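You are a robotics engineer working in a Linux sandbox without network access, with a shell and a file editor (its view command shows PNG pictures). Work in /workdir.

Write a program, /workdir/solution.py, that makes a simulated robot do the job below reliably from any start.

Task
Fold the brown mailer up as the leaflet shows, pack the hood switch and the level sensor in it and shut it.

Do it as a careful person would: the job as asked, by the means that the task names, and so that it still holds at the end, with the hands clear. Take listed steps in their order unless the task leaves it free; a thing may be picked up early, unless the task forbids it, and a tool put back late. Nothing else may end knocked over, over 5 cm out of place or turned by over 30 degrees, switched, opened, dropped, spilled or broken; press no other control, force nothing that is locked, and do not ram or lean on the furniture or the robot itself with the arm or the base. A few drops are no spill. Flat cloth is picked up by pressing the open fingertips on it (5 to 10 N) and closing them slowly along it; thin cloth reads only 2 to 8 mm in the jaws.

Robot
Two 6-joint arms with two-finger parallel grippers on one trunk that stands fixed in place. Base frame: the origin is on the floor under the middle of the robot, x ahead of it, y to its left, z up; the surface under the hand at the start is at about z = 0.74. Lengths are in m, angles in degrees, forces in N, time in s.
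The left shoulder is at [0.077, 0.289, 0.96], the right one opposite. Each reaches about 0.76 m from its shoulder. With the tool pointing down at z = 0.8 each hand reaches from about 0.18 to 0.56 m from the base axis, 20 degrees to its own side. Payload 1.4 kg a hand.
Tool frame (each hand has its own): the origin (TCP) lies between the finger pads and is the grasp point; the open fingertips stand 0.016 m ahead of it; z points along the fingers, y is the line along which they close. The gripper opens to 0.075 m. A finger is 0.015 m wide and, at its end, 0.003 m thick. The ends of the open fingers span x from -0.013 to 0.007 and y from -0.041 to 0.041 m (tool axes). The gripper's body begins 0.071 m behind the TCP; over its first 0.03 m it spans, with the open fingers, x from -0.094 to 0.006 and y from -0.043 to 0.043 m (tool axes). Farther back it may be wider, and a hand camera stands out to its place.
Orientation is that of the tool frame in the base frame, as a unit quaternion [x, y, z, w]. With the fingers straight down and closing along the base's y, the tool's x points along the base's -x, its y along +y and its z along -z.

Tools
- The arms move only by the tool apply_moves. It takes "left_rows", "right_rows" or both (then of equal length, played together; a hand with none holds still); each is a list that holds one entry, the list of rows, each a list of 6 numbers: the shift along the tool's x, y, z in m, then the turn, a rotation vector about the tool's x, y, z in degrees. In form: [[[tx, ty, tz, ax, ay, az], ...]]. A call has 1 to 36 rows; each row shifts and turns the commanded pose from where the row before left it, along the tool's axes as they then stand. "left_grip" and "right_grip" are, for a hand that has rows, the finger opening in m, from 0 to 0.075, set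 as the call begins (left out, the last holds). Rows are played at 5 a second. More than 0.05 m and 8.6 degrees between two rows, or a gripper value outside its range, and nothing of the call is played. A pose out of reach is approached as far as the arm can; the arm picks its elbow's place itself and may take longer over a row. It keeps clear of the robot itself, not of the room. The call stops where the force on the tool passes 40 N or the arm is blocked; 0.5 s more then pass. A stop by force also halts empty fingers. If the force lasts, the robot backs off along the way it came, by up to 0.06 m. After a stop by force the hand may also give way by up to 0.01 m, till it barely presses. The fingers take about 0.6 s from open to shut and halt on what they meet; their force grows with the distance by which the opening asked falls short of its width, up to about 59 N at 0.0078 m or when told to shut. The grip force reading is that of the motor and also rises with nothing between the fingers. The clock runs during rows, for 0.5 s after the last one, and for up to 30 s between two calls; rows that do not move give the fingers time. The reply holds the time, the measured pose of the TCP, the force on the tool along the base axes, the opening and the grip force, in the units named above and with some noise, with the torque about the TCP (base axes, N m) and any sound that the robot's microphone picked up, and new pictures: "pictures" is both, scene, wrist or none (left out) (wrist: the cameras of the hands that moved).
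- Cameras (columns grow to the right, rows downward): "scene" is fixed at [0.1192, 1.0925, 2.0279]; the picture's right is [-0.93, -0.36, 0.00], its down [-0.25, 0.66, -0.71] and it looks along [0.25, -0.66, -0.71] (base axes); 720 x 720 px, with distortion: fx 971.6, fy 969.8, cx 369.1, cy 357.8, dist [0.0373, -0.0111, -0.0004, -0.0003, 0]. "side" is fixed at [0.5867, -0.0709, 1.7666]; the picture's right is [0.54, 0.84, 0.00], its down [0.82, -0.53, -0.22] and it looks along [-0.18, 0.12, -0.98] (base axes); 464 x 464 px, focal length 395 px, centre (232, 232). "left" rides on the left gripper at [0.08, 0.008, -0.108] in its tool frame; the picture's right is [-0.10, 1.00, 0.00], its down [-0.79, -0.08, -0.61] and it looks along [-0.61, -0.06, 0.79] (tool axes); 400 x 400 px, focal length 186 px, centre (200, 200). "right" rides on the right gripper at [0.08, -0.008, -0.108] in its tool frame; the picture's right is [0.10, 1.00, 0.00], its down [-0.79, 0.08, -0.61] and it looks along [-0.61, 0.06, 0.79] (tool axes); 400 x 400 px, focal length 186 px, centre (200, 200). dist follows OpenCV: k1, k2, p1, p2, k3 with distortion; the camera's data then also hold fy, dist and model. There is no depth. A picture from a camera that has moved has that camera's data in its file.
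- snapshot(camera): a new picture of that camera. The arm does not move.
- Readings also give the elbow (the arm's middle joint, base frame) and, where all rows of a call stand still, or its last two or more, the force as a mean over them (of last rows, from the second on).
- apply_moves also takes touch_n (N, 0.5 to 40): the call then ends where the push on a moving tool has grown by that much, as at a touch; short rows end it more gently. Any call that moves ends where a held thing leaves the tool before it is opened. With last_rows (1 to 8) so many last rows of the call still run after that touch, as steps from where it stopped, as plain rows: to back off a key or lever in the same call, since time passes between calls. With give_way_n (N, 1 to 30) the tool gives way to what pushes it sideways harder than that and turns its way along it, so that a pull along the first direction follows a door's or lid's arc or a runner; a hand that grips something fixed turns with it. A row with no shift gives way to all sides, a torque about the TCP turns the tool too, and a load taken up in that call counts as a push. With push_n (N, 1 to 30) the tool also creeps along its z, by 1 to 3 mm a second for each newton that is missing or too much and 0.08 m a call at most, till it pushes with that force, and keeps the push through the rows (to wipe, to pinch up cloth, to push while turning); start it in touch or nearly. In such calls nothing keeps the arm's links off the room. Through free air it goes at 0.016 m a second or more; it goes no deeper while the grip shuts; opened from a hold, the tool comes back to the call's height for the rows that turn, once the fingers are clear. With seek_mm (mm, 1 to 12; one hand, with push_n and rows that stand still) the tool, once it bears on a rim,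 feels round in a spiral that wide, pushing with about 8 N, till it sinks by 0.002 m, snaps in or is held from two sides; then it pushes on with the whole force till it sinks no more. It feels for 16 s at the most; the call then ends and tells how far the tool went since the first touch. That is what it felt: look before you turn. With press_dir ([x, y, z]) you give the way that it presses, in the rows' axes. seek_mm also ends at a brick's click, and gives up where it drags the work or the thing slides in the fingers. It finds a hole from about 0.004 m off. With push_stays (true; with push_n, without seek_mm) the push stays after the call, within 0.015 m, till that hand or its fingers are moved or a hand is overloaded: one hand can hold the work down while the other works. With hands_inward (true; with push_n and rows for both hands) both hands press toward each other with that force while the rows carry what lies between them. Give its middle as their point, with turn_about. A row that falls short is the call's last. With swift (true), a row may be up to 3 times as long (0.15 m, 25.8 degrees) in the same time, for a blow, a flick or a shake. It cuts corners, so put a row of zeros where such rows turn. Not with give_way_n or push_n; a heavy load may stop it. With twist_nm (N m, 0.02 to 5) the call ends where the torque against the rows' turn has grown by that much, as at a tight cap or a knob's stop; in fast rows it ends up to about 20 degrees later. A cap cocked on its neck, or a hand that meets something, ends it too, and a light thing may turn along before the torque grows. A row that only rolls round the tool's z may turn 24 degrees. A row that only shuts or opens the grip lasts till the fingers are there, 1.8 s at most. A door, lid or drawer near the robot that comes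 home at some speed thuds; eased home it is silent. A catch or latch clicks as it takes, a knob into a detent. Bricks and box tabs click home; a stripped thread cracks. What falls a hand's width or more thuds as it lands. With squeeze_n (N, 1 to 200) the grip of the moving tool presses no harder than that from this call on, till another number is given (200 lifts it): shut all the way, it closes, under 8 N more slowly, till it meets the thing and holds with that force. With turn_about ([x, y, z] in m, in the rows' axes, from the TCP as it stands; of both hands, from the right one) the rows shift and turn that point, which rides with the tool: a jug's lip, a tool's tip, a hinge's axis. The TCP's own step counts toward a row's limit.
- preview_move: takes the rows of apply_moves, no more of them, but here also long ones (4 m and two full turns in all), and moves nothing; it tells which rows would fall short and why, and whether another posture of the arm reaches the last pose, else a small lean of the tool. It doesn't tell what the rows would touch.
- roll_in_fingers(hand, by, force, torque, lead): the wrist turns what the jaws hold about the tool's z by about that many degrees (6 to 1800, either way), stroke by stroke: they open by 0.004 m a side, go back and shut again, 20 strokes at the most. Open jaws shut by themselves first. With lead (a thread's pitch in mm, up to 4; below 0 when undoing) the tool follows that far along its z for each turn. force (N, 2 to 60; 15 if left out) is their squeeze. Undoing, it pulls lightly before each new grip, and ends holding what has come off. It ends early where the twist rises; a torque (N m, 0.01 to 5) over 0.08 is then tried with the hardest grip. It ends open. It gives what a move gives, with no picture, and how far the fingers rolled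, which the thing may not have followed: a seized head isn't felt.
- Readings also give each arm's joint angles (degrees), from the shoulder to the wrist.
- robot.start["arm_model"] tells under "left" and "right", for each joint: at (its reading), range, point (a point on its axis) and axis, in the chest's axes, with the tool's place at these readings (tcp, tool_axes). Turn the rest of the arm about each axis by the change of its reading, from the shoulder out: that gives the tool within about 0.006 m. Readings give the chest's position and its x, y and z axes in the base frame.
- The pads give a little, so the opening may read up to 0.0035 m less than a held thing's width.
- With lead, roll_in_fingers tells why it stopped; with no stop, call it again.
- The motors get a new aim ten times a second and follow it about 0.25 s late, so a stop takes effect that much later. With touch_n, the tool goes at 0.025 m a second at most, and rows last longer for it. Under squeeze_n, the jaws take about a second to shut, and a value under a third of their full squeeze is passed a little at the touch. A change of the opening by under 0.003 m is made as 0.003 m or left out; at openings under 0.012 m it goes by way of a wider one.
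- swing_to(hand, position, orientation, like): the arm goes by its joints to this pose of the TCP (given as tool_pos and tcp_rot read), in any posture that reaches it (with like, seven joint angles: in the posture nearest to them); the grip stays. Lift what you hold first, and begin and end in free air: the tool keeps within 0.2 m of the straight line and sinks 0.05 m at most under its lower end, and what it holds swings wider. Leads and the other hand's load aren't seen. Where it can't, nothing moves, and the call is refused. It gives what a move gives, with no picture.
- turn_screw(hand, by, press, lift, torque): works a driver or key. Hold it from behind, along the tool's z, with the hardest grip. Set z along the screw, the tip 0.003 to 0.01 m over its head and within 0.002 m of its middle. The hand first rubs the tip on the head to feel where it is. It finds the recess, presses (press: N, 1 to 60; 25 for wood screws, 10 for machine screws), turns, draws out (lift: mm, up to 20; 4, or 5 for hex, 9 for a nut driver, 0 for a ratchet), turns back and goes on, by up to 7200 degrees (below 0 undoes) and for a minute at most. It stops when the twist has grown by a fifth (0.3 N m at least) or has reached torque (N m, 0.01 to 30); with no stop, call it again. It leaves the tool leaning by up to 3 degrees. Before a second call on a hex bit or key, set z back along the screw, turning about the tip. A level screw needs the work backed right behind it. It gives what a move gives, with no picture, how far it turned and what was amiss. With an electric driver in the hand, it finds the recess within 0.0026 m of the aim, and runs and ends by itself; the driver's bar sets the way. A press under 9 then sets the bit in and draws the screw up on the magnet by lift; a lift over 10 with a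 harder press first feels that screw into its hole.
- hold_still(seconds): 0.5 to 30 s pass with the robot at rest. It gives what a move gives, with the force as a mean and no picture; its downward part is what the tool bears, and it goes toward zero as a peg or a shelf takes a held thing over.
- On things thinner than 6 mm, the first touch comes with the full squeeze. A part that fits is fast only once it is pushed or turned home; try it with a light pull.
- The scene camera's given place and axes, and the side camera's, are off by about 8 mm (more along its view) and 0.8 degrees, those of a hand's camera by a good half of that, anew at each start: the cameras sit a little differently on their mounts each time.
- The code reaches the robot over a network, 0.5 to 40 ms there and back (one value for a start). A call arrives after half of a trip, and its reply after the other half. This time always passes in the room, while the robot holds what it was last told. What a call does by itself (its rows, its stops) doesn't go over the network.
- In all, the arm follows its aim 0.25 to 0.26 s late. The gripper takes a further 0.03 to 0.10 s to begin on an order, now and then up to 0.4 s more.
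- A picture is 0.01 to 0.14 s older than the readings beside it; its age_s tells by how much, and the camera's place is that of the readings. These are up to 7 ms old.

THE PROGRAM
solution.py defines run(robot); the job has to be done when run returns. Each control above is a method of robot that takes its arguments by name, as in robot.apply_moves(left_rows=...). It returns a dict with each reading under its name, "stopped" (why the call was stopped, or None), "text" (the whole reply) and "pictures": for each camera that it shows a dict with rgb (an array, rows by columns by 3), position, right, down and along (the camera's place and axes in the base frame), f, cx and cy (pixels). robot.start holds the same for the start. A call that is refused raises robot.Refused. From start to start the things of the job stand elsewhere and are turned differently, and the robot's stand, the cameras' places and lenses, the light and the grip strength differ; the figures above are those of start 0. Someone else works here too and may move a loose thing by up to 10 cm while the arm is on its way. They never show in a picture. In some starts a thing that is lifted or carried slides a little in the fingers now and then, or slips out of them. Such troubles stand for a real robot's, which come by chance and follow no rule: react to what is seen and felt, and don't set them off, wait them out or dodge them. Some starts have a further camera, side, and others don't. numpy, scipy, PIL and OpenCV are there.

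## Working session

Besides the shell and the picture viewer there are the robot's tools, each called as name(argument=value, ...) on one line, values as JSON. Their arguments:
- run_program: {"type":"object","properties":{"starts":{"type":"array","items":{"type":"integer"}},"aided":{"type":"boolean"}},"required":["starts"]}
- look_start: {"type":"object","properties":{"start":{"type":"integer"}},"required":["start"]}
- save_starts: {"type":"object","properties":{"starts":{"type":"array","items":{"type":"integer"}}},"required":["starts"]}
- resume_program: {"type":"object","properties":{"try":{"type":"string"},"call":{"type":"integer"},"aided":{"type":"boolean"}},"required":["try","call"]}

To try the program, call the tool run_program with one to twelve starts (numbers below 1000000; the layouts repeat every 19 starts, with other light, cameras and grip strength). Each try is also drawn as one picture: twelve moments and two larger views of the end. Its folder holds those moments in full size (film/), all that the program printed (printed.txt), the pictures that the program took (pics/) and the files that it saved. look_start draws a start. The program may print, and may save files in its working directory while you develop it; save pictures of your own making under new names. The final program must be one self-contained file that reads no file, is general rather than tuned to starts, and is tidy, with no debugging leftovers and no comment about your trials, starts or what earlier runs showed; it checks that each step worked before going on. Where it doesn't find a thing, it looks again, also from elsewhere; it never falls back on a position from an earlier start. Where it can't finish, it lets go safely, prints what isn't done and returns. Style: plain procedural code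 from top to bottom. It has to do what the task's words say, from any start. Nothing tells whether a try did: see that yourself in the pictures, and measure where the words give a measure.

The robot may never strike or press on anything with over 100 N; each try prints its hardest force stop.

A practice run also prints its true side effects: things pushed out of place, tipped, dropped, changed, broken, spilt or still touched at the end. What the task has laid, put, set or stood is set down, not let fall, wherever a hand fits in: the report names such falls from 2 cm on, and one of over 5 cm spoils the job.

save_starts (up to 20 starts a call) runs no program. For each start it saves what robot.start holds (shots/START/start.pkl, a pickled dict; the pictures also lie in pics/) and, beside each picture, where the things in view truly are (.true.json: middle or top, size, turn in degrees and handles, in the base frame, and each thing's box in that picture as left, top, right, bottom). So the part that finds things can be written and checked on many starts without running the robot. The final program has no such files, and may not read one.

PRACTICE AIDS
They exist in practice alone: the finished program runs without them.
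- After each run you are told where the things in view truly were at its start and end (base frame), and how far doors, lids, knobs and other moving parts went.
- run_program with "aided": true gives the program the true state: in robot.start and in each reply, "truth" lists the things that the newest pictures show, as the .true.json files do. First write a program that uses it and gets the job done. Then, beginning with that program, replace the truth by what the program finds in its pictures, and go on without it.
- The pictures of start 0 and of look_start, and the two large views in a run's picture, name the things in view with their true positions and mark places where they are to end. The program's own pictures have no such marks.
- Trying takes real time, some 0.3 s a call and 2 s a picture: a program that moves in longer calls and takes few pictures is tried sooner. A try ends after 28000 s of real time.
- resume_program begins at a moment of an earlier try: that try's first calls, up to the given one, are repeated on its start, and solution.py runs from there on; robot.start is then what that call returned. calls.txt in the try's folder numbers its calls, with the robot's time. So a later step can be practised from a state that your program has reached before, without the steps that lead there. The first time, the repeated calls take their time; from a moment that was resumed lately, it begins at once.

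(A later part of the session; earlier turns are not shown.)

```bash
cd /workdir && cat my/ops.py src/45_room.py dev/hooks.py build.py dev/off.py dev/m_survey.py dev/dry.py
```

```text
from design import *
END=np.array([.003,0,.016])
def lean(*parts):
    """Direction of a tool that leans from upright toward these (direction, degrees)."""
    return unit(-Z-sum(np.asarray(d,float)*np.tan(np.radians(a)) for d,a in parts))
def load(G,F=(0,0,0),tip=END,M=(0,0,0)): return wrench(S.M@G,F,tip,M)
def local(h): return inv(S.M)@tool(h)
def stiffness(h,tip):
    T,J,_=chain(h,joints(h));Jp=J[:3]+np.cross(J[3:].T,T[:3,:3]@tip).T;R=S.M[:3,:3]
    return R.T@np.linalg.inv(Jp/STIFF@Jp.T)@R
def miss(h,G,tip): return tf(G,tip)-tf(local(h),tip)
def press(h,G,w,force,tip=END,high=.03):
    go(**{h:S.M@sh(Z*high)@G,h+'_grip':w},step=.04,turn=8,squeeze_n=200,rest=0)
    go(**{h:S.M@sh(Z*.003)@G},step=.012)
    go(**{h:[load(sh(-Z*.001)@G,-2*Z,tip),load(sh(-Z*.001)@G,-force*Z,tip)]},step=.002)
def rise(h,high=.06,way=Z):
    G=local(h);go(**{h:[load(G),S.M@sh(np.asarray(way)*high)@G]},step=.03)
def park(h): go(**{h:PARK[h]},step=.045,turn=8,rest=0)
def look(h=None):
    if S.dry: return
    snap(h or 'scene');sync();print(angles())
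def drag(target,force=8,gain=1.1):
    start=S.M;e=gap(target,start);end=pose(start[:3,3]+gain*e[:3],rv(gain*e[3:])@start[:3,:3])
    u=np.clip((.33-(start[0,3]+end[0,3])/2)/start[0,0],-.075,.075);u=np.sign(u)*.075 if abs(u)>.035 else 0
    R={h:rz(-60*SIDE[h])@ry(-15)@DOWN for h in HANDS};tip=np.array([.005,0,.016])
    def spot(h,M,dz=0): return pose(tf(M,[u,.1*SIDE[h],.0028+dz])-R[h]@tip,R[h])
    def bear(h,M,F): return spot(h,M,-.001),np.r_[F,np.cross(R[h]@tip,F)]
    go(**{h:spot(h,start,.04) for h in HANDS},left_grip=0,right_grip=0,step=.04,turn=8,rest=0,squeeze_n=200)
    go(**{h:spot(h,start,.003) for h in HANDS},step=.012)
    go(**{h:[bear(h,start,-2*Z),bear(h,start,-force*Z)] for h in HANDS},step=.002)
    far={h:(spot(h,end)-spot(h,start))[:3,3] for h in HANDS};n=int(max(map(np.linalg.norm,far.values()))/.006)+1
    way={h:[] for h in HANDS}
    for A,B in zip([start]+between(start,end,n),between(start,end,n)):
        for h in HANDS:
            d=(spot(h,B)-spot(h,A))[:3,3];way[h].append(bear(h,B,.4*force*d/max(np.linalg.norm(d),.001)-force*Z))
    go(**way,step=.05)
    go(**{h:[tool(h),sh(Z*.05)@tool(h)] for h in HANDS},step=.03)
    if S.dry: S.M=target
def bite(h,name,side,edge,cam,t=12,top=26,force=16,squeeze=10,c=.010,M=.1):
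    """One fingertip holds the parent panel down while the other lifts the flap's edge."""
    parent,d,r=PANELS[name];k=np.cross(d,Z);a0=S.A.get(name,0)
    w=min(.075,c+(edge-r)*cs(a0)[0]+.005);p=d*(r-c)+np.asarray(side)+Z*.002
    G=grasp(p+d*w/2,lean((cam,t)),d,cam,(.004,0,.016));tip=tf(inv(G),p)
    T=lambda a: about(p,k*np.radians(a))@G
    press(h,T(-2),w,force,tip,.03+(edge-r)*cs(a0)[1]);print('pressed',tips(h))
    grip(h,0.03,n=7,squeeze_n=squeeze);print(state(h),tips(h))
    for b in np.linspace(0,top,5)[1:].reshape(2,2):
        go(**{h:[load(T(a),-force*Z,tip,k*M*min(1,a/25)) for a in b]},turn=8,rest=0);print(tips(h),state(h),angles().split(',t')[-1])
    let_go(h,S.r[h+'_gripper_width']+.012)
    go(**{h:[S.M@sh(Z*.012+d*.004)@T(top),S.M@sh(Z*.06)@T(top/2)]});sync();print(angles())
def follow(h,path,tip,limit=8,gain=.6,rounds=2,tol=.004):
    """path: (G, force); pushes harder wherever the tip falls behind."""
    extra=np.zeros(3)
    for G,F in path:
        for _ in range(rounds):
            go(**{h:load(G,F+extra,tip)},step=.012,turn=5)
            e=miss(h,G,tip);extra+=gain*stiffness(h,tip)@e;extra*=min(1,limit/max(np.linalg.norm(extra),1e-9))
            if not S.dry: print((e*1000).round(0),extra.round(1),angles().split(',t')[-1])
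            if np.linalg.norm(e)<tol: break
    return extra
def held(p,az,back,left,tip=END):
    """Tool with its tip at p, leaning toward the front wall and to the left, camera toward az (0 lid, 90 left)."""
    z=lean((-X,back),(Y,left));c=np.r_[cs(az),0];return grasp(p,z,np.cross(z,c),c,tip)
def search(score,lo,hi,n=250,seed=0):
    r=np.random.default_rng(seed);lo=np.array(lo,float);hi=np.array(hi,float);best=None
    for i in range(n):
        x=r.uniform(lo,hi) if i<n//3 else np.clip(best[1]+r.normal(size=len(lo))*(hi-lo)*.15*(1.05-i/n)*r.integers(0,2,len(lo)),lo,hi)
        m=np.array(score(x));v=-np.log(np.exp(-m/3).sum())*3
        if best is None or v>best[0]: best=(v,x,m)
    print('best',best[1].round(0),best[2].round(0));return best[1]
def margins(h,M,G,w,A,skip=()):
    m,q=room(h,M@G,w);P=hand_points(w);P=P[P[:,2]<-.02]
    return [m[0],tf(G,P)[:,2].min()*1000,m[2]-10,clear(G,w,A,skip)[0]]
def sweep(h,name,point,R,tip,angles,w,k=.0105,limit=12,rounds=2):
    r=abs(np.dot(point,PANELS[name][1]))-PANELS[name][2];a0=S.A.get(name,0);path=[]
    for a in angles:
        B=panel(name,dict(S.A,**{name:a}));path.append((pose(tf(B,point)-R@tip,R),B[:3,2]*k/r*np.clip(a-a0,0,.45*a+5)))
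    follow(h,path,tip,limit,rounds=rounds)
def ease(h,name,point,R,tip,angles):
    """Back along the arc, the push fading."""
    f=S.goal[h][1];way=[]
    for i,a in enumerate(angles):
        B=panel(name,dict(S.A,**{name:a}));way.append(load(pose(tf(B,point)-R@tip,R),B[:3,2]*np.linalg.norm(f[:3])*max(0,1-(i+1)/(len(angles)-1)),tip))
    go(**{h:way},step=.006)
def lever(h,name,side,edge,cam,t,top,force=18,squeeze=10):
    """As bite, for a flap whose edge already stands clear of the table."""
    parent,d,r=PANELS[name];k=np.cross(d,Z);a0=S.A[name];c=.070-(edge-r)*cs(a0)[0];p=d*(r-c)+np.asarray(side)+Z*.002
    G=grasp(p+d*.0375,lean((cam,t)),d,cam,(.005,0,.016));tip=tf(inv(G),p)
    T=lambda a: about(p,k*np.radians(a))@G
    press(h,T(1),.075,force,tip,.02+(edge-r)*cs(a0)[1])
    grip(h,0.0,n=6,squeeze_n=squeeze);print(state(h),tips(h))
    for a in np.linspace(0,top,5)[1:]:
        w=S.r[h+'_gripper_width'];g=sh(T(a)[:3,:3]@tip*[0,1,0]*0)
        near=np.r_[tip[0],np.sign(tip[1])*max(w,.045)/2,tip[2]];B=T(a);B[:3,3]+=p-tf(B,near)
        go(**{h:load(B,-force*Z,near,k*.35*min(1,a/20))},turn=6,rest=2);print(tips(h),state(h),angles().split(',t')[-1])
    let_go(h,.075)
    B=local(h);go(**{h:[S.M@sh(-B[:3,2]*.03+d*.01)@B,S.M@sh(Z*.07)@T(top/2)]});sync();print(angles())
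def crease(h,name,point,t,cam,start,tops,squeeze=35,N=6,k=.0105,back=.045):
    """Pinches a panel and turns it about its hinge."""
    parent,d,r=PANELS[name];G=grasp(np.r_[point,MID],-d-np.asarray(cam)*np.tan(np.radians(t)),Z,cam)
    T=lambda a,s=0: panel(name,dict(S.A,**{name:a}))@G@sh(-Z*s);ax=axis(name,S.A);a0=S.A.get(name,0)
    hinge=tf(panel(parent,S.A),d*r+(np.r_[point,0]-d*(np.r_[point,0]@d)));tip=tf(inv(T(0)),hinge)
    mid=lambda a: sh(tf(T(a0),END)-tf(T(a),END))@T(a)
    go(**{h:S.M@mid(start)@sh(-Z*back),h+'_grip':.03},step=.035,turn=8,squeeze_n=200,rest=0)
    go(**{h:S.M@mid(start)},step=.012)
    grip(h,0,n=7,squeeze_n=squeeze);print(state(h),felt(h),angles());a=start;M=0
    for b in tops:
        way=[];up=b>a
        for c in np.linspace(a,b,int(abs(b-a)/6)+2)[1:]:
            m=k*min(c-a0,.45*c+5) if up else M*(c-b)/(a-b)
            way.append(load(T(c),-N*Z*(1+m),tip,ax*m))
        go(**{h:way},turn=6);M=m;a=b
        print(b,'err',diff(tool(h),S.M@T(b)).round(0),'M%.2f'%M,state(h),angles().split(',t')[-1],S.truth['brown mailer']['tilt'])
    let_go(h,.03);print(angles())
    go(**{h:S.M@T(a,back)},step=.015);sync();print(angles())
# ---------------------------------------------------------------- the table, the leaflet and the two parts

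# name: the width that the jaws read, and the height of what is looked for
PARTS = {'hood switch': (0.0295, 0.008), 'level sensor': (0.0464, 0.017)}
# Points on the leaflet's page in mm, leftward and upward: on its brown drawings, and on the paper round them.
DRAWN = [(-90, 22), (-140, 22), (-190, 22), (-90, 73), (-140, 73), (-190, 73), (38, 56), (15, 77), (-25, 27),
         (-45, 48), (165, 68), (135, 65), (105, 55), (160, 220), (130, 222), (100, 225)]
PAPER = [(v, h) for v in (-180, -100, 0, 135) for h in (2, 98)] + [(v, h) for v in (-214, -67, 68, 205) for h in (25, 70)]
SLANT = 30


def like_table(view):
    return (view.hue > S.brown[view.camera] - 0.43) | (view.light > np.log(225))


def find_table(views):
    """The table's outline as rows of an inward normal and an offset."""
    grid = table_grid(np.arange(0.05, 0.9, 0.005), np.arange(-0.75, 0.75, 0.005))
    votes = sum(sample(np.float32(like_table(view) - 0.5) * view.clear, pixels(view, grid)) for view in views)
    top = cv2.morphologyEx(np.uint8(votes > 0), cv2.MORPH_OPEN, np.ones((15, 15)))
    contours = cv2.findContours(top, cv2.RETR_EXTERNAL, cv2.CHAIN_APPROX_SIMPLE)[0]
    columns, rows = cv2.approxPolyDP(cv2.convexHull(max(contours, key=cv2.contourArea)), 1.5, True)[:, 0].T
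    corners = grid[rows, columns]
    inward = np.cross(Z, unit(np.roll(corners, -1, 0) - corners))
    inward *= np.sign(((corners.mean(0) - corners) * inward).sum(1))[:, None]
    return inward, (inward * corners).sum(1)


def table_room(points):
    return (points @ S.table[0].T - S.table[1]).min(-1)


def find_leaflet(views):
    left, up = np.transpose(DRAWN + PAPER) / 1000
    points = np.c_[up * cs(SLANT)[1], left, up * cs(SLANT)[0]]
    signs = np.repeat([1, -1], [len(DRAWN), len(PAPER)]) / len(points)
    best, score = search(lambda tries: sum(sample(view.card, pixels(view, placed(tries, points))) @ signs
                                           for view in views), (0.68, 0, 0), (0.27, 0.5, 45), 12000)
    return on_table(*best), score


def leaflet_room(points):
    u, v, z = np.moveaxis(tf(inv(S.leaflet), points), -1, 0)
    return np.max([z * cs(SLANT)[1] - u * cs(SLANT)[0], abs(v) - 0.21, z - 0.265, u - 0.2], 0)


def spot_part(name, view):
    """The middle and the long axis of the black switch or of the sensor's blue label, with how plain it is."""
    grid = table_grid(np.arange(0.15, 0.8, 0.0015), np.arange(-0.7, 0.7, 0.0015), PARTS[name][1])
    places = pixels(view, grid)
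    usable = (sample(view.clear, places) > 0.9) & (table_room(grid) > 0.008) & (leaflet_room(grid) > 0)
    if not usable.any():
        return None
    dark = name == 'hood switch'
    layer = sample(view.light if dark else np.minimum(view.hue, S.brown[view.camera] - 0.31), places)
    level = np.median(layer[usable])
    layer = np.where(usable, level - layer, 0)
    layer -= (cv2.medianBlur(np.uint8(np.clip(layer * 100 + 128, 0, 255)), 91) - np.float32(128)) / 100
    light, card = sample(view.light, places), sample(view.card, places) > 0
    layer *= ~card if dark else light > np.median(light[usable]) - 0.8
    mark = np.maximum(layer - (0.75 if dark else 0.26), 0)
    plain = cv2.GaussianBlur(mark, (0, 0), 8 if dark else 4) * cv2.erode(np.uint8(usable), np.ones((31, 31)))
    near = np.linalg.norm(grid - grid.reshape(-1, 3)[plain.argmax()], axis=-1) < (0.05 if dark else 0.024)
    if plain.max() < (0.05 if dark else 0.025):
        return None
    if dark:
        body = near & usable & ((layer > 0.5) | (sample(np.float32(like_table(view)), places) < 0.5))
        body = cv2.morphologyEx(np.uint8(body), cv2.MORPH_OPEN, np.ones((2, 2))) > 0
        middle, size, yaw = cv2.minAreaRect(np.float32(grid[body | (near & (mark > 0))][:, :2] * 1000))
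        middle, yaw = np.array(middle) / 1000, yaw + 90 * (size[1] > size[0])
        fits = 38 < max(size) < 85 and 18 < min(size) < 62
    else:
        middle = np.average(grid[near][:, :2], 0, np.clip(layer[near] - 0.1, 0, 0.08))
        spread, axes = np.linalg.eigh(np.cov(grid[near][:, :2].T, aweights=np.minimum(mark[near], 0.1)))
        yaw, fits = np.degrees(np.arctan2(axes[1, 1], axes[0, 1])), 0.005 < np.sqrt(spread[1]) < 0.0115
    nearness = 1 / np.linalg.norm(np.r_[middle, TABLE] - view.pose[:3, 3])
    return (plain.max() * nearness, on_table(*middle, yaw)) if fits else None
# ================================================================ development hooks
import pickle,os,time
D=SimpleNamespace(n=0,truth={},views=0,log=[],dry=False)
TRUE={'front':'front wall','back':'back wall','lid':'lid','tuck':'tuck flap'}
CENTRE={'base':(0,0),'front':(-76.3,0),'back':(76.7,0),'lid':(151.4,0),'tuck':(222.8,0)}
for _h,_s in SIDE.items():
    TRUE.update({_h+' front ear':_h+' front ear',_h+' back ear':_h+' back ear',_h+' wing':_h+' lid wing',_h+' outer':_h+' outer wall',_h+' top':_h+' wall top',_h+' inner':_h+' inner wall'})
    CENTRE.update({_h+' front ear':(-75,106.1*_s),_h+' back ear':(75,106.1*_s),_h+' outer':(0,116*_s),_h+' top':(0,146.8*_s),_h+' inner':(0,176.8*_s),_h+' wing':(151.8,96.6*_s)})
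def learn(r):
    if 'truth' in r and r['truth']: D.truth.update({t['name'].replace('brown mailer ',''):dict(t,n=D.n) for t in r['truth']})
class Proxy:
    def __init__(s,robot): s._r=robot;s.start=robot.start;s.Refused=robot.Refused;learn(robot.start)
    def __getattr__(s,k):
        f=getattr(s._r,k)
        def call(**kw):
            try: r=f(**kw)
            finally: D.n+=1
            learn(r)
            if r.get('stopped') and 'left the tool' not in r['stopped']: print('#%d STOP'%D.n,r['stopped'][:110])
            return r
        return call
def short(k): return ''.join(w[0] for w in k.split()) if ' ' in k else {'front':'F','back':'B'}.get(k,k)
def truth_state(truth=None):
    truth=truth or D.truth;n=max(t['n'] for k,t in truth.items() if k in TRUE.values());A={k:truth[v]['now'] for k,v in TRUE.items() if v in truth};P=[];Q=[]
    A['base']=truth['brown mailer'].get('tilt',0) if truth.get('brown mailer',{}).get('n')==n else 0
    for k,v in dict(TRUE,base='brown mailer').items():
        if v in truth and truth[v]['n']==n: P.append(tf(panel(k,A),np.r_[CENTRE[k],1.4]/1000)[:2]);Q.append(truth[v]['centre'][:2])
    P=np.array(P);Q=np.array(Q);p=P-P.mean(0);q=Q-Q.mean(0)
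    a=np.degrees(np.arctan2((p[:,0]*q[:,1]-p[:,1]*q[:,0]).sum(),(p*q).sum()))
    return on_table(*(Q.mean(0)-turn(Z,a)[:2,:2]@P.mean(0)),a),A
_snap=snap
def snap(camera):
    v=_snap(camera)
    if not D.dry:
        os.makedirs('v',exist_ok=True);v.n=D.n
        d=dict(vars(v),truth=dict(D.truth),S={k:getattr(S,k,None) for k in('offset','mount','stand','seat','errors','M','angles','brown')});d['rgb']=cv2.imencode('.png',v.rgb)[1]
        pickle.dump(d,open('v/%04d.pkl'%D.n,'wb'))
    return v
def checkpoint(name):
    if D.dry: return
    os.makedirs('st',exist_ok=True);d={k:v for k,v in vars(S).items() if k!='robot'};d['reply']={k:v for k,v in S.reply.items() if k not in('pictures','truth')}
    pickle.dump((d,D.n,D.truth),open('st/%s.pkl'%name,'wb'))
def restore(robot,f):
    d,D.n,D.truth=pickle.load(open('/workdir/runs/'+f,'rb'));vars(S).update(d);S.robot=Proxy(robot)
"""python build.py            -> final solution.py
   python build.py dev/x.py   -> solution.py with dev hooks and that main"""
import sys,glob
parts=[open(f).read().rstrip('\n') for f in sorted(glob.glob('/workdir/src/[0-9]*.py'))]
final='\n\n\n'.join(parts)+'\n'
open('/workdir/dev/prog.py','w').write(final)
if len(sys.argv)>1 and sys.argv[1]=='lib': sys.exit()
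extra=''.join('\n\n'+open(f).read() for f in (['/workdir/dev/hooks.py']+sys.argv[1:] if len(sys.argv)>1 else []))
open('/workdir/solution.py','w').write(final+extra)
"""Offline helpers."""
import sys,glob,pickle,os,subprocess;sys.path[:0]=['/workdir/dev','/workdir/my']
subprocess.run([sys.executable,'/workdir/build.py','lib'])
exec(compile(open('/workdir/dev/prog.py').read(),'/workdir/dev/prog.py','exec'));exec(compile(open('/workdir/dev/hooks.py').read(),'/workdir/dev/hooks.py','exec'))
np.set_printoptions(precision=3,suppress=True,linewidth=170)
def loadview(f,state=True):
    d=pickle.load(open(f,'rb'));d['rgb']=cv2.imdecode(d['rgb'],1);v=SimpleNamespace(**d);v.file=f
    if state: vars(S).update({k:x for k,x in v.S.items() if x is not None})
    if v.S.get('brown'): develop(v)
    return v
def views(run): return [loadview(f) for f in sorted(glob.glob(f'/workdir/runs/{run}/v/*.pkl'))]
def mont(ims,cols,out='/workdir/my/a.png',size=None,labels=None):
    ims=[np.ascontiguousarray(np.dstack([i]*3) if i.ndim==2 else i).astype(np.uint8) for i in ims]
    if size: ims=[cv2.resize(i,(size,size*i.shape[0]//i.shape[1]),interpolation=cv2.INTER_AREA if size<i.shape[1] else cv2.INTER_CUBIC) for i in ims]
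    for i,l in zip(ims,labels or []): cv2.putText(i,str(l),(3,14),0,.45,(255,255,0),1)
    ims+=[0*ims[0]]*(-len(ims)%cols)
    cv2.imwrite(out,np.vstack([np.hstack(ims[k:k+cols]) for k in range(0,len(ims),cols)])[...,::-1])
def true_eye(v,M,A,reaches=(20,14,9,6,4,3,3)):
    """Camera pose from the picture alone."""
    develop(v);v.pose=M@inv(S.M)@v.pose;F=frames_of(M,A)
    for r in reaches:
        e=outline(v,F);d,w,W=measure(v,e,r);J=np.c_[-W@loose(v.pose[:3,3],.02,5),np.ones(len(d))*.003];x=np.zeros(7)
        for k in range(6): p=J.T*w/((r/6)**2+(d-J@x)**2);x=np.linalg.solve(p@J+np.eye(7),p@d)
        v.pose=moved(v.pose,np.r_[x[:3]*.02,np.radians(x[3:6]*5)])
    v.H=(W.T*w)@W
    return v.pose,np.median(abs(d)),len(d),x[6]*.3
def overlay(v,M,A,k=2,col=((0,0,255),(255,0,0))):
    im=cv2.resize(v.rgb,None,fx=k,fy=k,interpolation=cv2.INTER_CUBIC);e=outline(v,frames_of(M,A))
    for p,b in zip(e.place,e.backed): cv2.circle(im,tuple(int(x) for x in np.round((p+.5)*k-.5)),1,col[int(b)],-1)
    return im
def aimed(hand,p,inward,forward,roll=0):
    return pose(p,turn(Z,-SIDE[hand]*inward)@turn(Y,-forward)@turn(X,SIDE[hand]*roll)@DOWN)
def run(robot):
    begin(Proxy(robot));m=D.truth['brown mailer'];S.M=on_table(*np.array(m['centre'][:2]),m['yaw']+90)
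    for x,y,z,inward,forward in((.26,.2,.98,0,0),(.32,.16,1.04,0,25),(.31,.36,1.0,-20,18)):
        move({h:[aimed(h,[x,SIDE[h]*y,z],inward,forward)] for h in HANDS},rest=2)
        for h in HANDS: snap(h)
    for h in HANDS:
        for p,az,le,ro in(([-.02,.10,.13],80,15,0),([-.02,.12,.09],45,15,-20),([0,.04,.1],60,5,20),([-.04,.0,.12],20,10,0),([0.0,.08,.1],0,10,-25)):
            T=aimed(h,S.M[:3,3]+np.array(p)*[1,SIDE[h],1],az,le,ro)
            if spare(h,ik(h,T))<6: print('skip',h,az);continue
            move({h:[T]},rest=2);snap(h)
        park(h)
    print(S.reply['time_s'])
"""A fake robot: goes where it is told."""
import sys;sys.path[:0]=['/workdir','/workdir/my']
import numpy as np,cam
from scipy.spatial.transform import Rotation
class Fake:
    class Refused(Exception): pass
    def __init__(s,P,n):
        s.P=P;s.start=dict(cam.start(n));s.start['truth']=list(cam.truth(n).values());s.T={h:P.read_pose(s.start,h) for h in P.HANDS};s.w={h:.075 for h in P.HANDS};s.t=0;s.log=[];s.q={h:P.ik(h,s.T[h]) for h in P.HANDS}
    def reply(s):
        r=dict(s.start,stopped=None,text='',time_s=s.t,heard='click');r.pop('truth')
        for h in s.T:
            T=s.P.fk(h,s.q[h]);r[h+'_tool_pos']=T[:3,3];r[h+'_tcp_rot']=Rotation.from_matrix(T[:3,:3]).as_quat();r[h+'_gripper_width']=s.w[h]
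        return r
    def apply_moves(s,**k):
        P=s.P;n=max(len(k[h+'_rows'][0]) for h in s.T if h+'_rows' in k);assert n<=36
        for i in range(n):
            for h in s.T:
                if h+'_rows' not in k: continue
                r=np.array(k[h+'_rows'][0][i]);assert np.linalg.norm(r[:3])<=.05 and np.linalg.norm(r[3:])<=8.6
                s.T[h]=s.T[h]@P.pose(r[:3],P.from_vector(np.radians(r[3:])));s.w[h]=k.get(h+'_grip',s.w[h]);assert 0<=s.w[h]<=.075
                w,m=P.friction(s.q[h]);a=P.ik(h,s.T[h])-m-P.jacobian(h,s.q[h]).T@P.S.load[h]/P.STIFFNESS;s.q[h]=np.clip(s.q[h],a-w,a+w)
            s.log.append((dict(s.T),dict(s.w)))
        s.t+=n/5+.5;return s.reply()
    def hold_still(s,seconds): s.t+=seconds;return s.reply()
    def snapshot(s,camera): return s.reply()
if __name__=='__main__':
    import solution as P
    P.D.dry=True
    for n in map(int,sys.argv[1:]): print('start',n);P.run(Fake(P,n))
```

```bash
cd /workdir && sed -n 222,304p my/steps.py | awk '/^def wrap_side/{buf=""} {buf=buf"\n"$0} END{print buf}'; echo ------; grep -n "^def " my/steps.py | sed -n 38,62p; echo; awk '/^def (lid_tipped|press_front|leave_lid|leave_side)\(/{p=1;print;next} /^def /{p=0} p' my/steps.py; echo -----; grep -n -A8 "^def grasp\|^def shelf\|^def hand_points\|^def hands_clear" my/box.py my/design.py | cut -c1-230; grep -n -A4 "^def wrench\|^def let_go\|^def grip" my/core.py my/lib.py | cut -c1-230
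```

```text
def wrap_side(h):
    o='left' if h=='right' else 'right';G=lid_grasp(o,S.A['back']-4)
    go(**{o:[S.M@G,S.M@sh(Z*.025)@G]},step=.01);note('lifted')
    under_side(h);note('under',tips(h))
    go(**{o:[S.M@G,lid_borne(o,3),lid_borne(o,18,92)]},step=.01);look(o)
    roll_side(h)
def roll_side(h):
    s=SIDE[h]
    def F(p,out,back,w,f,a): G,tip=side_pose(h,*p,out,back,w);return load(G,np.array([0,-s*cs(a)[1],cs(a)[0]])*f,tip)
    def rep(t): snap(h);note(t,tips(h),state(h))
    for part,w in(((15,30,45),0),((65,78,90),.052)):
        go(**{h:[F(side_arc(a),np.interp(a,[20,90],[60,30]),np.interp(a,[10,60],[15,38]),w,1,a) for a in part],h+'_grip':w},step=.012,rest=0)
    go(**{h:[F(top_arc(b),max(0,30-b/3),38,.052,2.5,min(180,90+b)) for b in range(15,121,15)]},step=.008,rest=0);rep('b120')
    for w,z in((.038,.028),(.028,.022),(.019,.022),(.0105,.025)):
        go(**{h:F((.0905-w,z),0,38,w,1.5,180),h+'_grip':w},step=.008,rest=2);rep(w)
    n=S.clicks
    for sq in(9,14,20):
        grip(h,0,2,squeeze_n=sq);rep('shut')
        go(**{h:[F((.0847,z),0,38,0,f,180) for z,f in((.022,sq*.7),(.016,sq*1.4),(.010,sq*1.4))]},step=.004);rep('slid')
        if S.clicks>n or S.dry: break
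        let_go(h,.016);go(**{h:F((.083,.026),0,38,0,0,0)},step=.008)
def pack(h,name,v,width):
------
171:def roll_side(h):
181:def top_arc(b): return np.array([.085,.057])+np.interp(b,[0,60,90,120,150,180],[.034,.028,.028,.033,.042,.047])*np.array(cs(90+b))
182:def sounds(): return [l for l in S.r['text'].split('\n') if 'sound' in l or 'click' in l or 'hear' in l]
183:def roll_side(h):
193:def side_grasp(h): return side_pose(h,.0845,.018,0,38,0)[0]
194:def side_borne(h,force): G=side_grasp(h);return load(G,-Z*force,tf(inv(G),[0,SIDE[h]*.06,0]))
195:def flap_path(h,name,A):
201:def fold_flap(h,name,push,top=168,hold=2):
209:def seat(h,widths=((.016,.006),(.013,.004),(.0095,.004))):
212:def shut_lid(h):
219:def leave_side(h):
221:def flatten_top(h):
234:def leave_lid(h,a=88):
236:def press_front(h,top=158,hold=5):
245:def lid_tipped(h,b,force=3): G=tipped(b)@lid_grasp(h,S.A['back']-2);return load(G,-Z*force,tf(inv(G),[.049,0,0]))
246:def nip_ear(h,hold=2):
262:def ear_path(h,wall,A):
269:def roll_side(h):
283:def wrap_side(h):
289:def roll_side(h):
304:def pack(h,name,v,width):
314:def front_grasp(h): out=Y*SIDE[h];return panel('front',{'front':89})@grasp(-X*.080+out*.04+Z*MID,X-out*np.tan(np.radians(45)),Z,out)
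315:def front_borne(h,f): G=front_grasp(h);return load(G,-Z*f,tf(inv(G),[-.03,SIDE[h]*.03,0]))
316:def hold_front(h):
321:def leave_front(h):

def leave_side(h):
    G=local(h);go(**{h:[S.M@side_pose(h,.088,.02,10,38,0)[0],S.M@side_pose(h,.088,.065,15,38,0)[0],S.M@side_pose(h,.12,.1,20,30,0)[0]]},rest=0,step=.03)
def leave_lid(h,a=88):
    go(**{h:lid_borne(h,0,a)});let_go(h,.05);go(**{h:S.M@sh(Y*SIDE[h]*.1+Z*.03)@local(h)})
def press_front(h,top=158,hold=5):
    s=SIDE[h];a0=S.A['front'];B=lambda a: panel('front',{'front':a});T=lambda a: held(tf(B(a),[-.092,s*.045,0]),100*s,np.interp(a,[80,150],[38,25]),22*s)
    F=lambda a,m=1: load(T(a),m*(B(a)[:3,2]*(np.clip(.13*(a-a0),0,9)+np.clip(.3*(a-135),0,7))-Z*np.clip(.1*(a-a0),0,2)))
    if S.dry: report('press',[(T(a),0,dict(S.A,front=max(a,a0)),()) for a in(a0-20,a0,110,135,top)])
    go(**{h:[S.M@T(a0-25)@sh(-Z*.07)],h+'_grip':0},step=.04,turn=8,rest=0,squeeze_n=200);go(**{h:S.M@T(a0-25)},step=.015,rest=0)
    for part in np.array_split(np.linspace(a0-10,top,15),5):
        go(**{h:[F(a) for a in part]},step=.008,rest=0);note('%.0f'%part[-1],(miss(h,T(part[-1]),END)*1000).round(0))
    wait(hold);note('held')
    go(**{h:[F(a,(a-90)/(top-90)) for a in np.linspace(top,90,6)[1:]]+[S.M@T(65),S.M@T(65)@sh(-Z*.07)]},step=.012,rest=0);expect('front',90)
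def lid_tipped(h,b,force=3): G=tipped(b)@lid_grasp(h,S.A['back']-2);return load(G,-Z*force,tf(inv(G),[.049,0,0]))
-----
my/box.py:15:def grasp(p,z,y,cam,tip=(0,0,.016)):
my/box.py-16-    R=frame(y,z)
my/box.py-17-    if R[:,0]@cam<0: R=R@rz(180)
my/box.py-18-    return pose(np.asarray(p,float)-R@np.asarray(tip),R)
my/box.py-19-def true_A(): return {k:S.truth[v]['now'] for k,v in TRUE.items() if v in S.truth}
my/box.py-20-def tips(h):
my/box.py-21-    w=S.r[h+'_gripper_width'];return '%s %s'%(where(h,(.004,-w/2,.016)),where(h,(.004,w/2,.016)))
my/box.py-22-def dry(run,M=None):
my/box.py-23-    S.dry=True;S.log=[]
--
my/box.py:94:def hand_points(w):
my/box.py-95-    P=[]
my/box.py-96-    for s in(-1,1):
my/box.py-97-        for d in(.012,.03,.048,.066,.087):
my/box.py-98-            for x in(.006,wedge(d),wedge(d)/2):
my/box.py-99-                for y in(0,thick(d)): P.append([x,s*(w/2+y),.016-d])
my/box.py-100-    P+=[[x,y,z] for x in(-.094,-.044,.006) for y in(-.045,0,.045) for z in(-.071,-.088)]
my/box.py-101-    P+=[[x,y,z] for x in(.065,.1) for y in(-.022,.022) for z in(-.128,-.095)]+[[.035,0,-.125]]
my/box.py-102-    P+=[[-.044+.034*cs(a)[0],.034*cs(a)[1],z] for a in range(0,360,45) for z in(-.14,-.18,-.22)]
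--
my/box.py:113:def shelf(T,w):
my/box.py-114-    P=tf(T,hand_points(w));return np.maximum(P[:,0]-.165,np.maximum(P[:,2]-.86,.79-P[:,2])).min()
--
my/design.py:35:def hands_clear(G1,w1,G2,w2):
my/design.py-36-    P=hand_points(w1);P=np.vstack([P,(P[:,None]+P[None,::3]).reshape(-1,3)[::5]/2]);P=P[hand_dist(P,w1)<.002]
my/design.py-37-    return hand_dist(tf(inv(G2)@G1,P),w2).min()*1000
my/design.py-38-def arms():
my/design.py-39-    st=_cam.start(13);S.arm={h:read_arm(st,h) for h in HANDS}
my/design.py-40-def scan(h,path,xs,ys,yaws):
my/design.py-41-    """path: (G,w) in the mailer frame; prints joint margin (shelf clearance where it is small)."""
my/design.py-42-    for x in xs:
my/design.py-43-        line='x%.2f'%x
my/core.py:143:def grip(h,w,n=3,**kw): return play({h:[S.cmd[h]]*n},**{h+'_grip':w},**kw)
my/core.py:144:def let_go(h,w,n=3):
my/core.py-145-    """Takes the load off the arm and opens the fingers where they stand."""
my/core.py-146-    X=fk(h,S.read[h]+band(h,joints(h))[1]);e=diff(X,S.cmd[h]);S.goal[h]=(tool(h),np.zeros(6))
my/core.py-147-    P=between(S.cmd[h],X,int(max(np.linalg.norm(e[:3])/48,np.linalg.norm(e[3:])/8.4))+1)
my/core.py-148-    return play({h:P+[X]*n},**{h+'_grip':min(w,.075)},squeeze_n=200)
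```

```bash
cd /workdir && sed -n 262,268p my/steps.py; grep -n -A4 "def wrench" my/*.py | cut -c1-250; grep -n -A3 "def frame" my/*.py | cut -c1-200; sed -n 100,142p my/core.py | cut -c1-220; cat my/design.py | sed -n 1,34p | cut -c1-220; sed -n 88,114p my/box.py | cut -c1-220
```

```text
def ear_path(h,wall,A):
    if wall=='back': return _ear_path(h,wall,A)
    ear=h+' front ear';s=SIDE[h];B=lambda a: panel(ear,dict(A,**{ear:a,'front':min(A['front'],89)}))
    def T(a,out=0):
        az,back,left=[np.interp(a,[0,60,110,165],v) for v in((245,215,210,210),(35,22,15,-3),(28,39,45,45))]
        return held(tf(B(a),[-.063,s*.121,-.003])+(Y*s+Z)*out*.7,az*s,back,left*s)
    return B,T
my/calib.py:59:def wrench(T,F=(0,0,0),tip=(0,0,0),M=(0,0,0)):
my/calib.py-60-    F=S.M[:3,:3]@np.asarray(F,float)
my/calib.py-61-    return T,np.r_[F,np.cross(T[:3,:3]@np.asarray(tip,float),F)+S.M[:3,:3]@np.asarray(M,float)]
my/calib.py-62-def true_M():
my/calib.py-63-    m=S.truth['brown mailer'];return pose([*m['centre'][:2],S.M[2,3]],rz(m['yaw']+90))
my/calib.py:57:def frame(y,z): y=unit(y);z=unit(z);return np.c_[np.cross(y,z),y,z]
my/calib.py-58-def cs(a): return np.cos(np.radians(a)),np.sin(np.radians(a))
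my/calib.py-59-def wrench(T,F=(0,0,0),tip=(0,0,0),M=(0,0,0)):
my/calib.py-60-    F=S.M[:3,:3]@np.asarray(F,float)
--
my/feas.py:19:def frame(y,z): y=unit(y);z=unit(z);return np.c_[np.cross(y,z),y,z]
my/feas.py-20-if __name__=='__main__':
my/feas.py-21-    print(np.degrees(S.arm['left']['lim']).round())
my/feas.py-22-    for name,hu,sg in(('front',-.049,-1),('back',.049,1)):
            seq=[S.cmd[h]]+P[h][i:i+36]
            a[h+'_rows']=[[to_row(x,y) for x,y in zip(seq,seq[1:])]];S.cmd[h]=seq[-1]
        if pics and i+36>=N: a['pictures']=pics
        r=S.robot.apply_moves(**a)
        if r['stopped'] and 'left the tool' in r['stopped']:
            print('SLIP',S.n+1,r['stopped'][:34]);k=i+int(r['stopped'].split('row ')[1].split()[0])-1
            rest={h:P[h][k:] if h in P else [S.cmd[h]] for h in HANDS};P=rest
            for h in P: S.cmd[h]=read_pose(r,h)
            take(r)
            n=max(int(max(np.linalg.norm(e[:3])/48,np.linalg.norm(e[3:])/8.4))+1 for e in[diff(rest[h][0],S.cmd[h]) for h in P])
            if 'heard' in r: print('SOUND',S.n,r['heard'])
            return play({h:between(S.cmd[h],rest[h][0],n)+rest[h][1:] for h in P},**kw)
        bad=r['stopped'] or 'out of reach' in r['text']
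        if bad:
            print('STOPPED',S.n+1,r['stopped'],[l for l in r['text'].split('\n') if 'out of reach' in l])
            for h in (HANDS if r['stopped'] else P): S.cmd[h]=read_pose(r,h)
        take(r)
        if 'out of reach' in r['text']: raise Stuck('reach')
        for k in r:
            if 'sound' in k or 'heard' in k: print('SOUND',S.n,k,r[k])
        if bad: return False
    return True
def aims(h,way,step,turn):
    """way: poses, or (pose, force) pairs."""
    q=joints(h);cur=fk(h,q);w,o=band(h,q);f0=S.goal.get(h,(None,np.zeros(6)))[1];f0=np.r_[f0,np.zeros(6-len(f0))]
    d=np.clip((S.lag[h]-o-chain(h,q)[1].T@f0/STIFF)/w,-1,1);out=[];prev=S.cmd[h]
    for item in way:
        T,f=item if isinstance(item,tuple) else (item,np.zeros(6));f=np.r_[f,np.zeros(6-len(f))]
        e=diff(T,cur);m=max(1,int(np.ceil(max(np.linalg.norm(e[:3])/1000/step,np.linalg.norm(e[3:])/turn,np.linalg.norm(f-f0)/3))))
        for i,X in enumerate(between(cur,T,m)):
            b,err=ik(h,X,q)
            if err>1e-3: raise Stuck('IK %s %.4f %s'%(h,err,np.degrees(b).round()))
            S.log.append((h,b,X))
            w,o=band(h,b);k=np.clip(abs(b-q)/np.radians(0.12),0,1);d=(1-k)*d+k*np.sign(b-q);q=b
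            load=chain(h,b)[1].T@(f0+(f-f0)*(i+1)/m)/STIFF
            X=fk(h,b-S.off[h]+o+(w+PLAY)*d+load);e=diff(X,prev)
            out+=between(prev,X,int(max(np.linalg.norm(e[:3])/48,np.linalg.norm(e[3:])/8.4))+1);prev=X
        cur=T;f0=f
    S.goal[h]=(cur,f0)
    return out
def go(left=None,right=None,step=0.025,turn=6,rest=1,**kw):
    P={h:aims(h,t if isinstance(t,list) else [t],step,turn) for h,t in(('left',left),('right',right)) if t is not None}
    return play({h:v+[v[-1]]*rest for h,v in P.items()},**kw)
"""Offline: clearances of the hand against the panels."""
from box import *
import cam as _cam
def mirror(P): return [(u,-v) for u,v in P[::-1]]
def whole(P): return P+mirror(P)
SHAPE={'base':whole([(-49,88),(49,88)]),
 'front':whole([(-93,0),(-94.5,5.5),(-98.5,9.5),(-104.2,11.3),(-104.2,85),(-49,85)]),
 'back':whole([(49,85),(104.2,85)]),'lid':whole([(104.2,77),(198,77)]),
 'tuck':whole([(198,73),(228,72.7),(238,69.7),(245,62.5),(247.7,52)])}
_S={' front ear':[(-102.3,85),(-101,105),(-86.5,130.3),(-56,130.3),(-52.3,127),(-52.3,85)],
 ' back ear':[(52.3,85),(52.3,127),(56,130.3),(86.5,130.3),(101,105),(102.3,85)],
 ' outer':[(-50.3,88.2),(-50.3,143.2),(50.3,143.2),(50.3,88.2)],' top':[(-46.2,143.2),(-46.2,150.2),(46.2,150.2),(46.2,143.2)],
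 ' inner':[(-46,150.2),(-43.5,204),(-9,204),(-8,207),(8,207),(9,204),(43.5,204),(46,150.2)],
 ' wing':[(107,77),(110.5,90),(118,101.5),(130,113),(147,123.5),(176,123.5),(191.5,77)]}
for k,P in _S.items(): SHAPE['left'+k]=P;SHAPE['right'+k]=mirror(P)
def cloud(P):
    P=np.array(P,np.float32);out=[]
    for a,b in zip(P,np.roll(P,-1,0)): out+=list(np.linspace(a,b,int(np.linalg.norm(b-a)/4)+2))
    for u in np.arange(P[:,0].min(),P[:,0].max(),7):
        for v in np.arange(P[:,1].min(),P[:,1].max(),7):
            if cv2.pointPolygonTest(P,(float(u),float(v)),False)>0: out.append((u,v))
    return np.c_[out,np.full(len(out),1.4)]/1000
CLOUD={k:cloud(P) for k,P in SHAPE.items()}
def hand_dist(P,w):
    x,y,z=P.T;d=.016-z;ay=abs(y)
    finger=np.max([w/2-ay,(ay-w/2-thick(d))*.93,x-.007,np.minimum((wedge(d)-x)*.72,np.maximum(.066-d,-.094-x)),-d,d-.09],0)
    body=np.max([ay-.045,x-.007,-.094-x,.085-d,d-.104],0)
    wrist=np.max([np.hypot(x+.044,y)-.032,.10-d,d-.26],0)
    camera=np.max([ay-.024,x-.1,.06-x,.108-d,d-.147],0)
    stick=np.max([ay-.015,x-.08,-x,.125-d,d-.15],0)
    return np.min([finger,body,wrist,camera,stick],0)
def clear(G,w,A,skip=()):
    out={k:hand_dist(tf(inv(G)@panel(k,A),C),w).min()*1000-1.4 for k,C in CLOUD.items() if k not in skip}
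    k=min(out,key=out.get);return out[k],k
    grip(h,w+.01,n=4,squeeze_n=200)
    n=Z*cs(lean)[0]-d*cs(lean)[1]
    go(**{h:[T(lean),S.M@sh(n*.015)@inv(S.M)@T(lean),S.M@sh(-d*.03)@inv(S.M)@T(lean/2,.05)]});sync();print(angles())
    snap(h)
def wedge(d): return np.interp(d,[0,.048,.059,.066,.1],[-.003,-.047,-.066,-.09,-.094])
def thick(d): return np.interp(d,[0,.012,.042,.06],[.003,.004,.012,.027])
def hand_points(w):
    P=[]
    for s in(-1,1):
        for d in(.012,.03,.048,.066,.087):
            for x in(.006,wedge(d),wedge(d)/2):
                for y in(0,thick(d)): P.append([x,s*(w/2+y),.016-d])
    P+=[[x,y,z] for x in(-.094,-.044,.006) for y in(-.045,0,.045) for z in(-.071,-.088)]
    P+=[[x,y,z] for x in(.065,.1) for y in(-.022,.022) for z in(-.128,-.095)]+[[.035,0,-.125]]
    P+=[[-.044+.034*cs(a)[0],.034*cs(a)[1],z] for a in range(0,360,45) for z in(-.14,-.18,-.22)]
    return np.array(P)
def room(h,T,w,q=None):
    """Joint margin (degrees), clearance over the table and from the shelf (mm)."""
    q,e=ik(h,T,q);L=S.arm[h]['lim'];m=np.degrees(np.minimum(q-L[:,0],L[:,1]-q)).min() if e<5e-4 else -1000*e
    P=tf(T,hand_points(w));shelf=np.maximum(P[:,0]-.165,np.maximum(P[:,2]-.86,.79-P[:,2])).min()
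    return np.array([m,(P[:,2].min()-.74)*1000,shelf*1000]),q
def along(h,poses,w):
    q=None;out=[]
    for T in poses: m,q=room(h,T,w,q);out.append(m)
    return np.min(out,0)
def shelf(T,w):
    P=tf(T,hand_points(w));return np.maximum(P[:,0]-.165,np.maximum(P[:,2]-.86,.79-P[:,2])).min()
```

```bash
cd /workdir && ls runs | tr '\n' ' '; ls runs/075*/ runs/060*/; for r in 049 050 052 054 055 056 058 060 062 ; do for d in runs/${r}*; do echo "== $d"; ls $d/*.py 2>/dev/null; done; done
```

```text
002_start0 003_start13 004_start0 004_start13 004_start9 005_start0 005_start13 005_start4 006_start13 007_start13 008_start13 009_start13 010_start13 011_start13 012_start13 013_start13 014_start13 015_start13 016_start13 017_start13 018_start13 019_start13 020_start13 021_start13 022_start13 023_start13 024_start13 025_start13 026_start13 027_start13 028_start13 029_start13 030_start13 031_start13 032_start13 033_start13 034_start13 035_start13 036_start13 037_start13 038_start13 039_start13 040_start13 041_start13 042_start13 043_start13 044_start13 045_start13 046_start13 047_start13 048_start13 049_start13 050_start13 051_start13 052_start13 053_start13 054_start13 055_start13 056_start13 057_start13 058_start13 059_start13 060_start13 061_start13 062_start13 063_start13 064_start13 065_start13 066_start13 067_start13 068_start13 069_start13 070_start13 071_start13 072_start13 073_start13 074_start13 075_start13 076_start19 076_start20 076_start21 076_start22 076_start23 076_start24 076_start25 076_start26 076_start27 076_start28 runs/060_start13/:
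calls.txt
film
film.png
pics
printed.txt
solution.py
st

runs/075_start13/:
calls.txt
film
film.png
pics
printed.txt
solution.py
st
== runs/049_start13
runs/049_start13/solution.py
== runs/050_start13
runs/050_start13/solution.py
== runs/052_start13
runs/052_start13/solution.py
== runs/054_start13
runs/054_start13/solution.py
== runs/055_start13
runs/055_start13/solution.py
== runs/056_start13
runs/056_start13/solution.py
== runs/058_start13
runs/058_start13/solution.py
== runs/060_start13
runs/060_start13/solution.py
== runs/062_start13
runs/062_start13/solution.py
```

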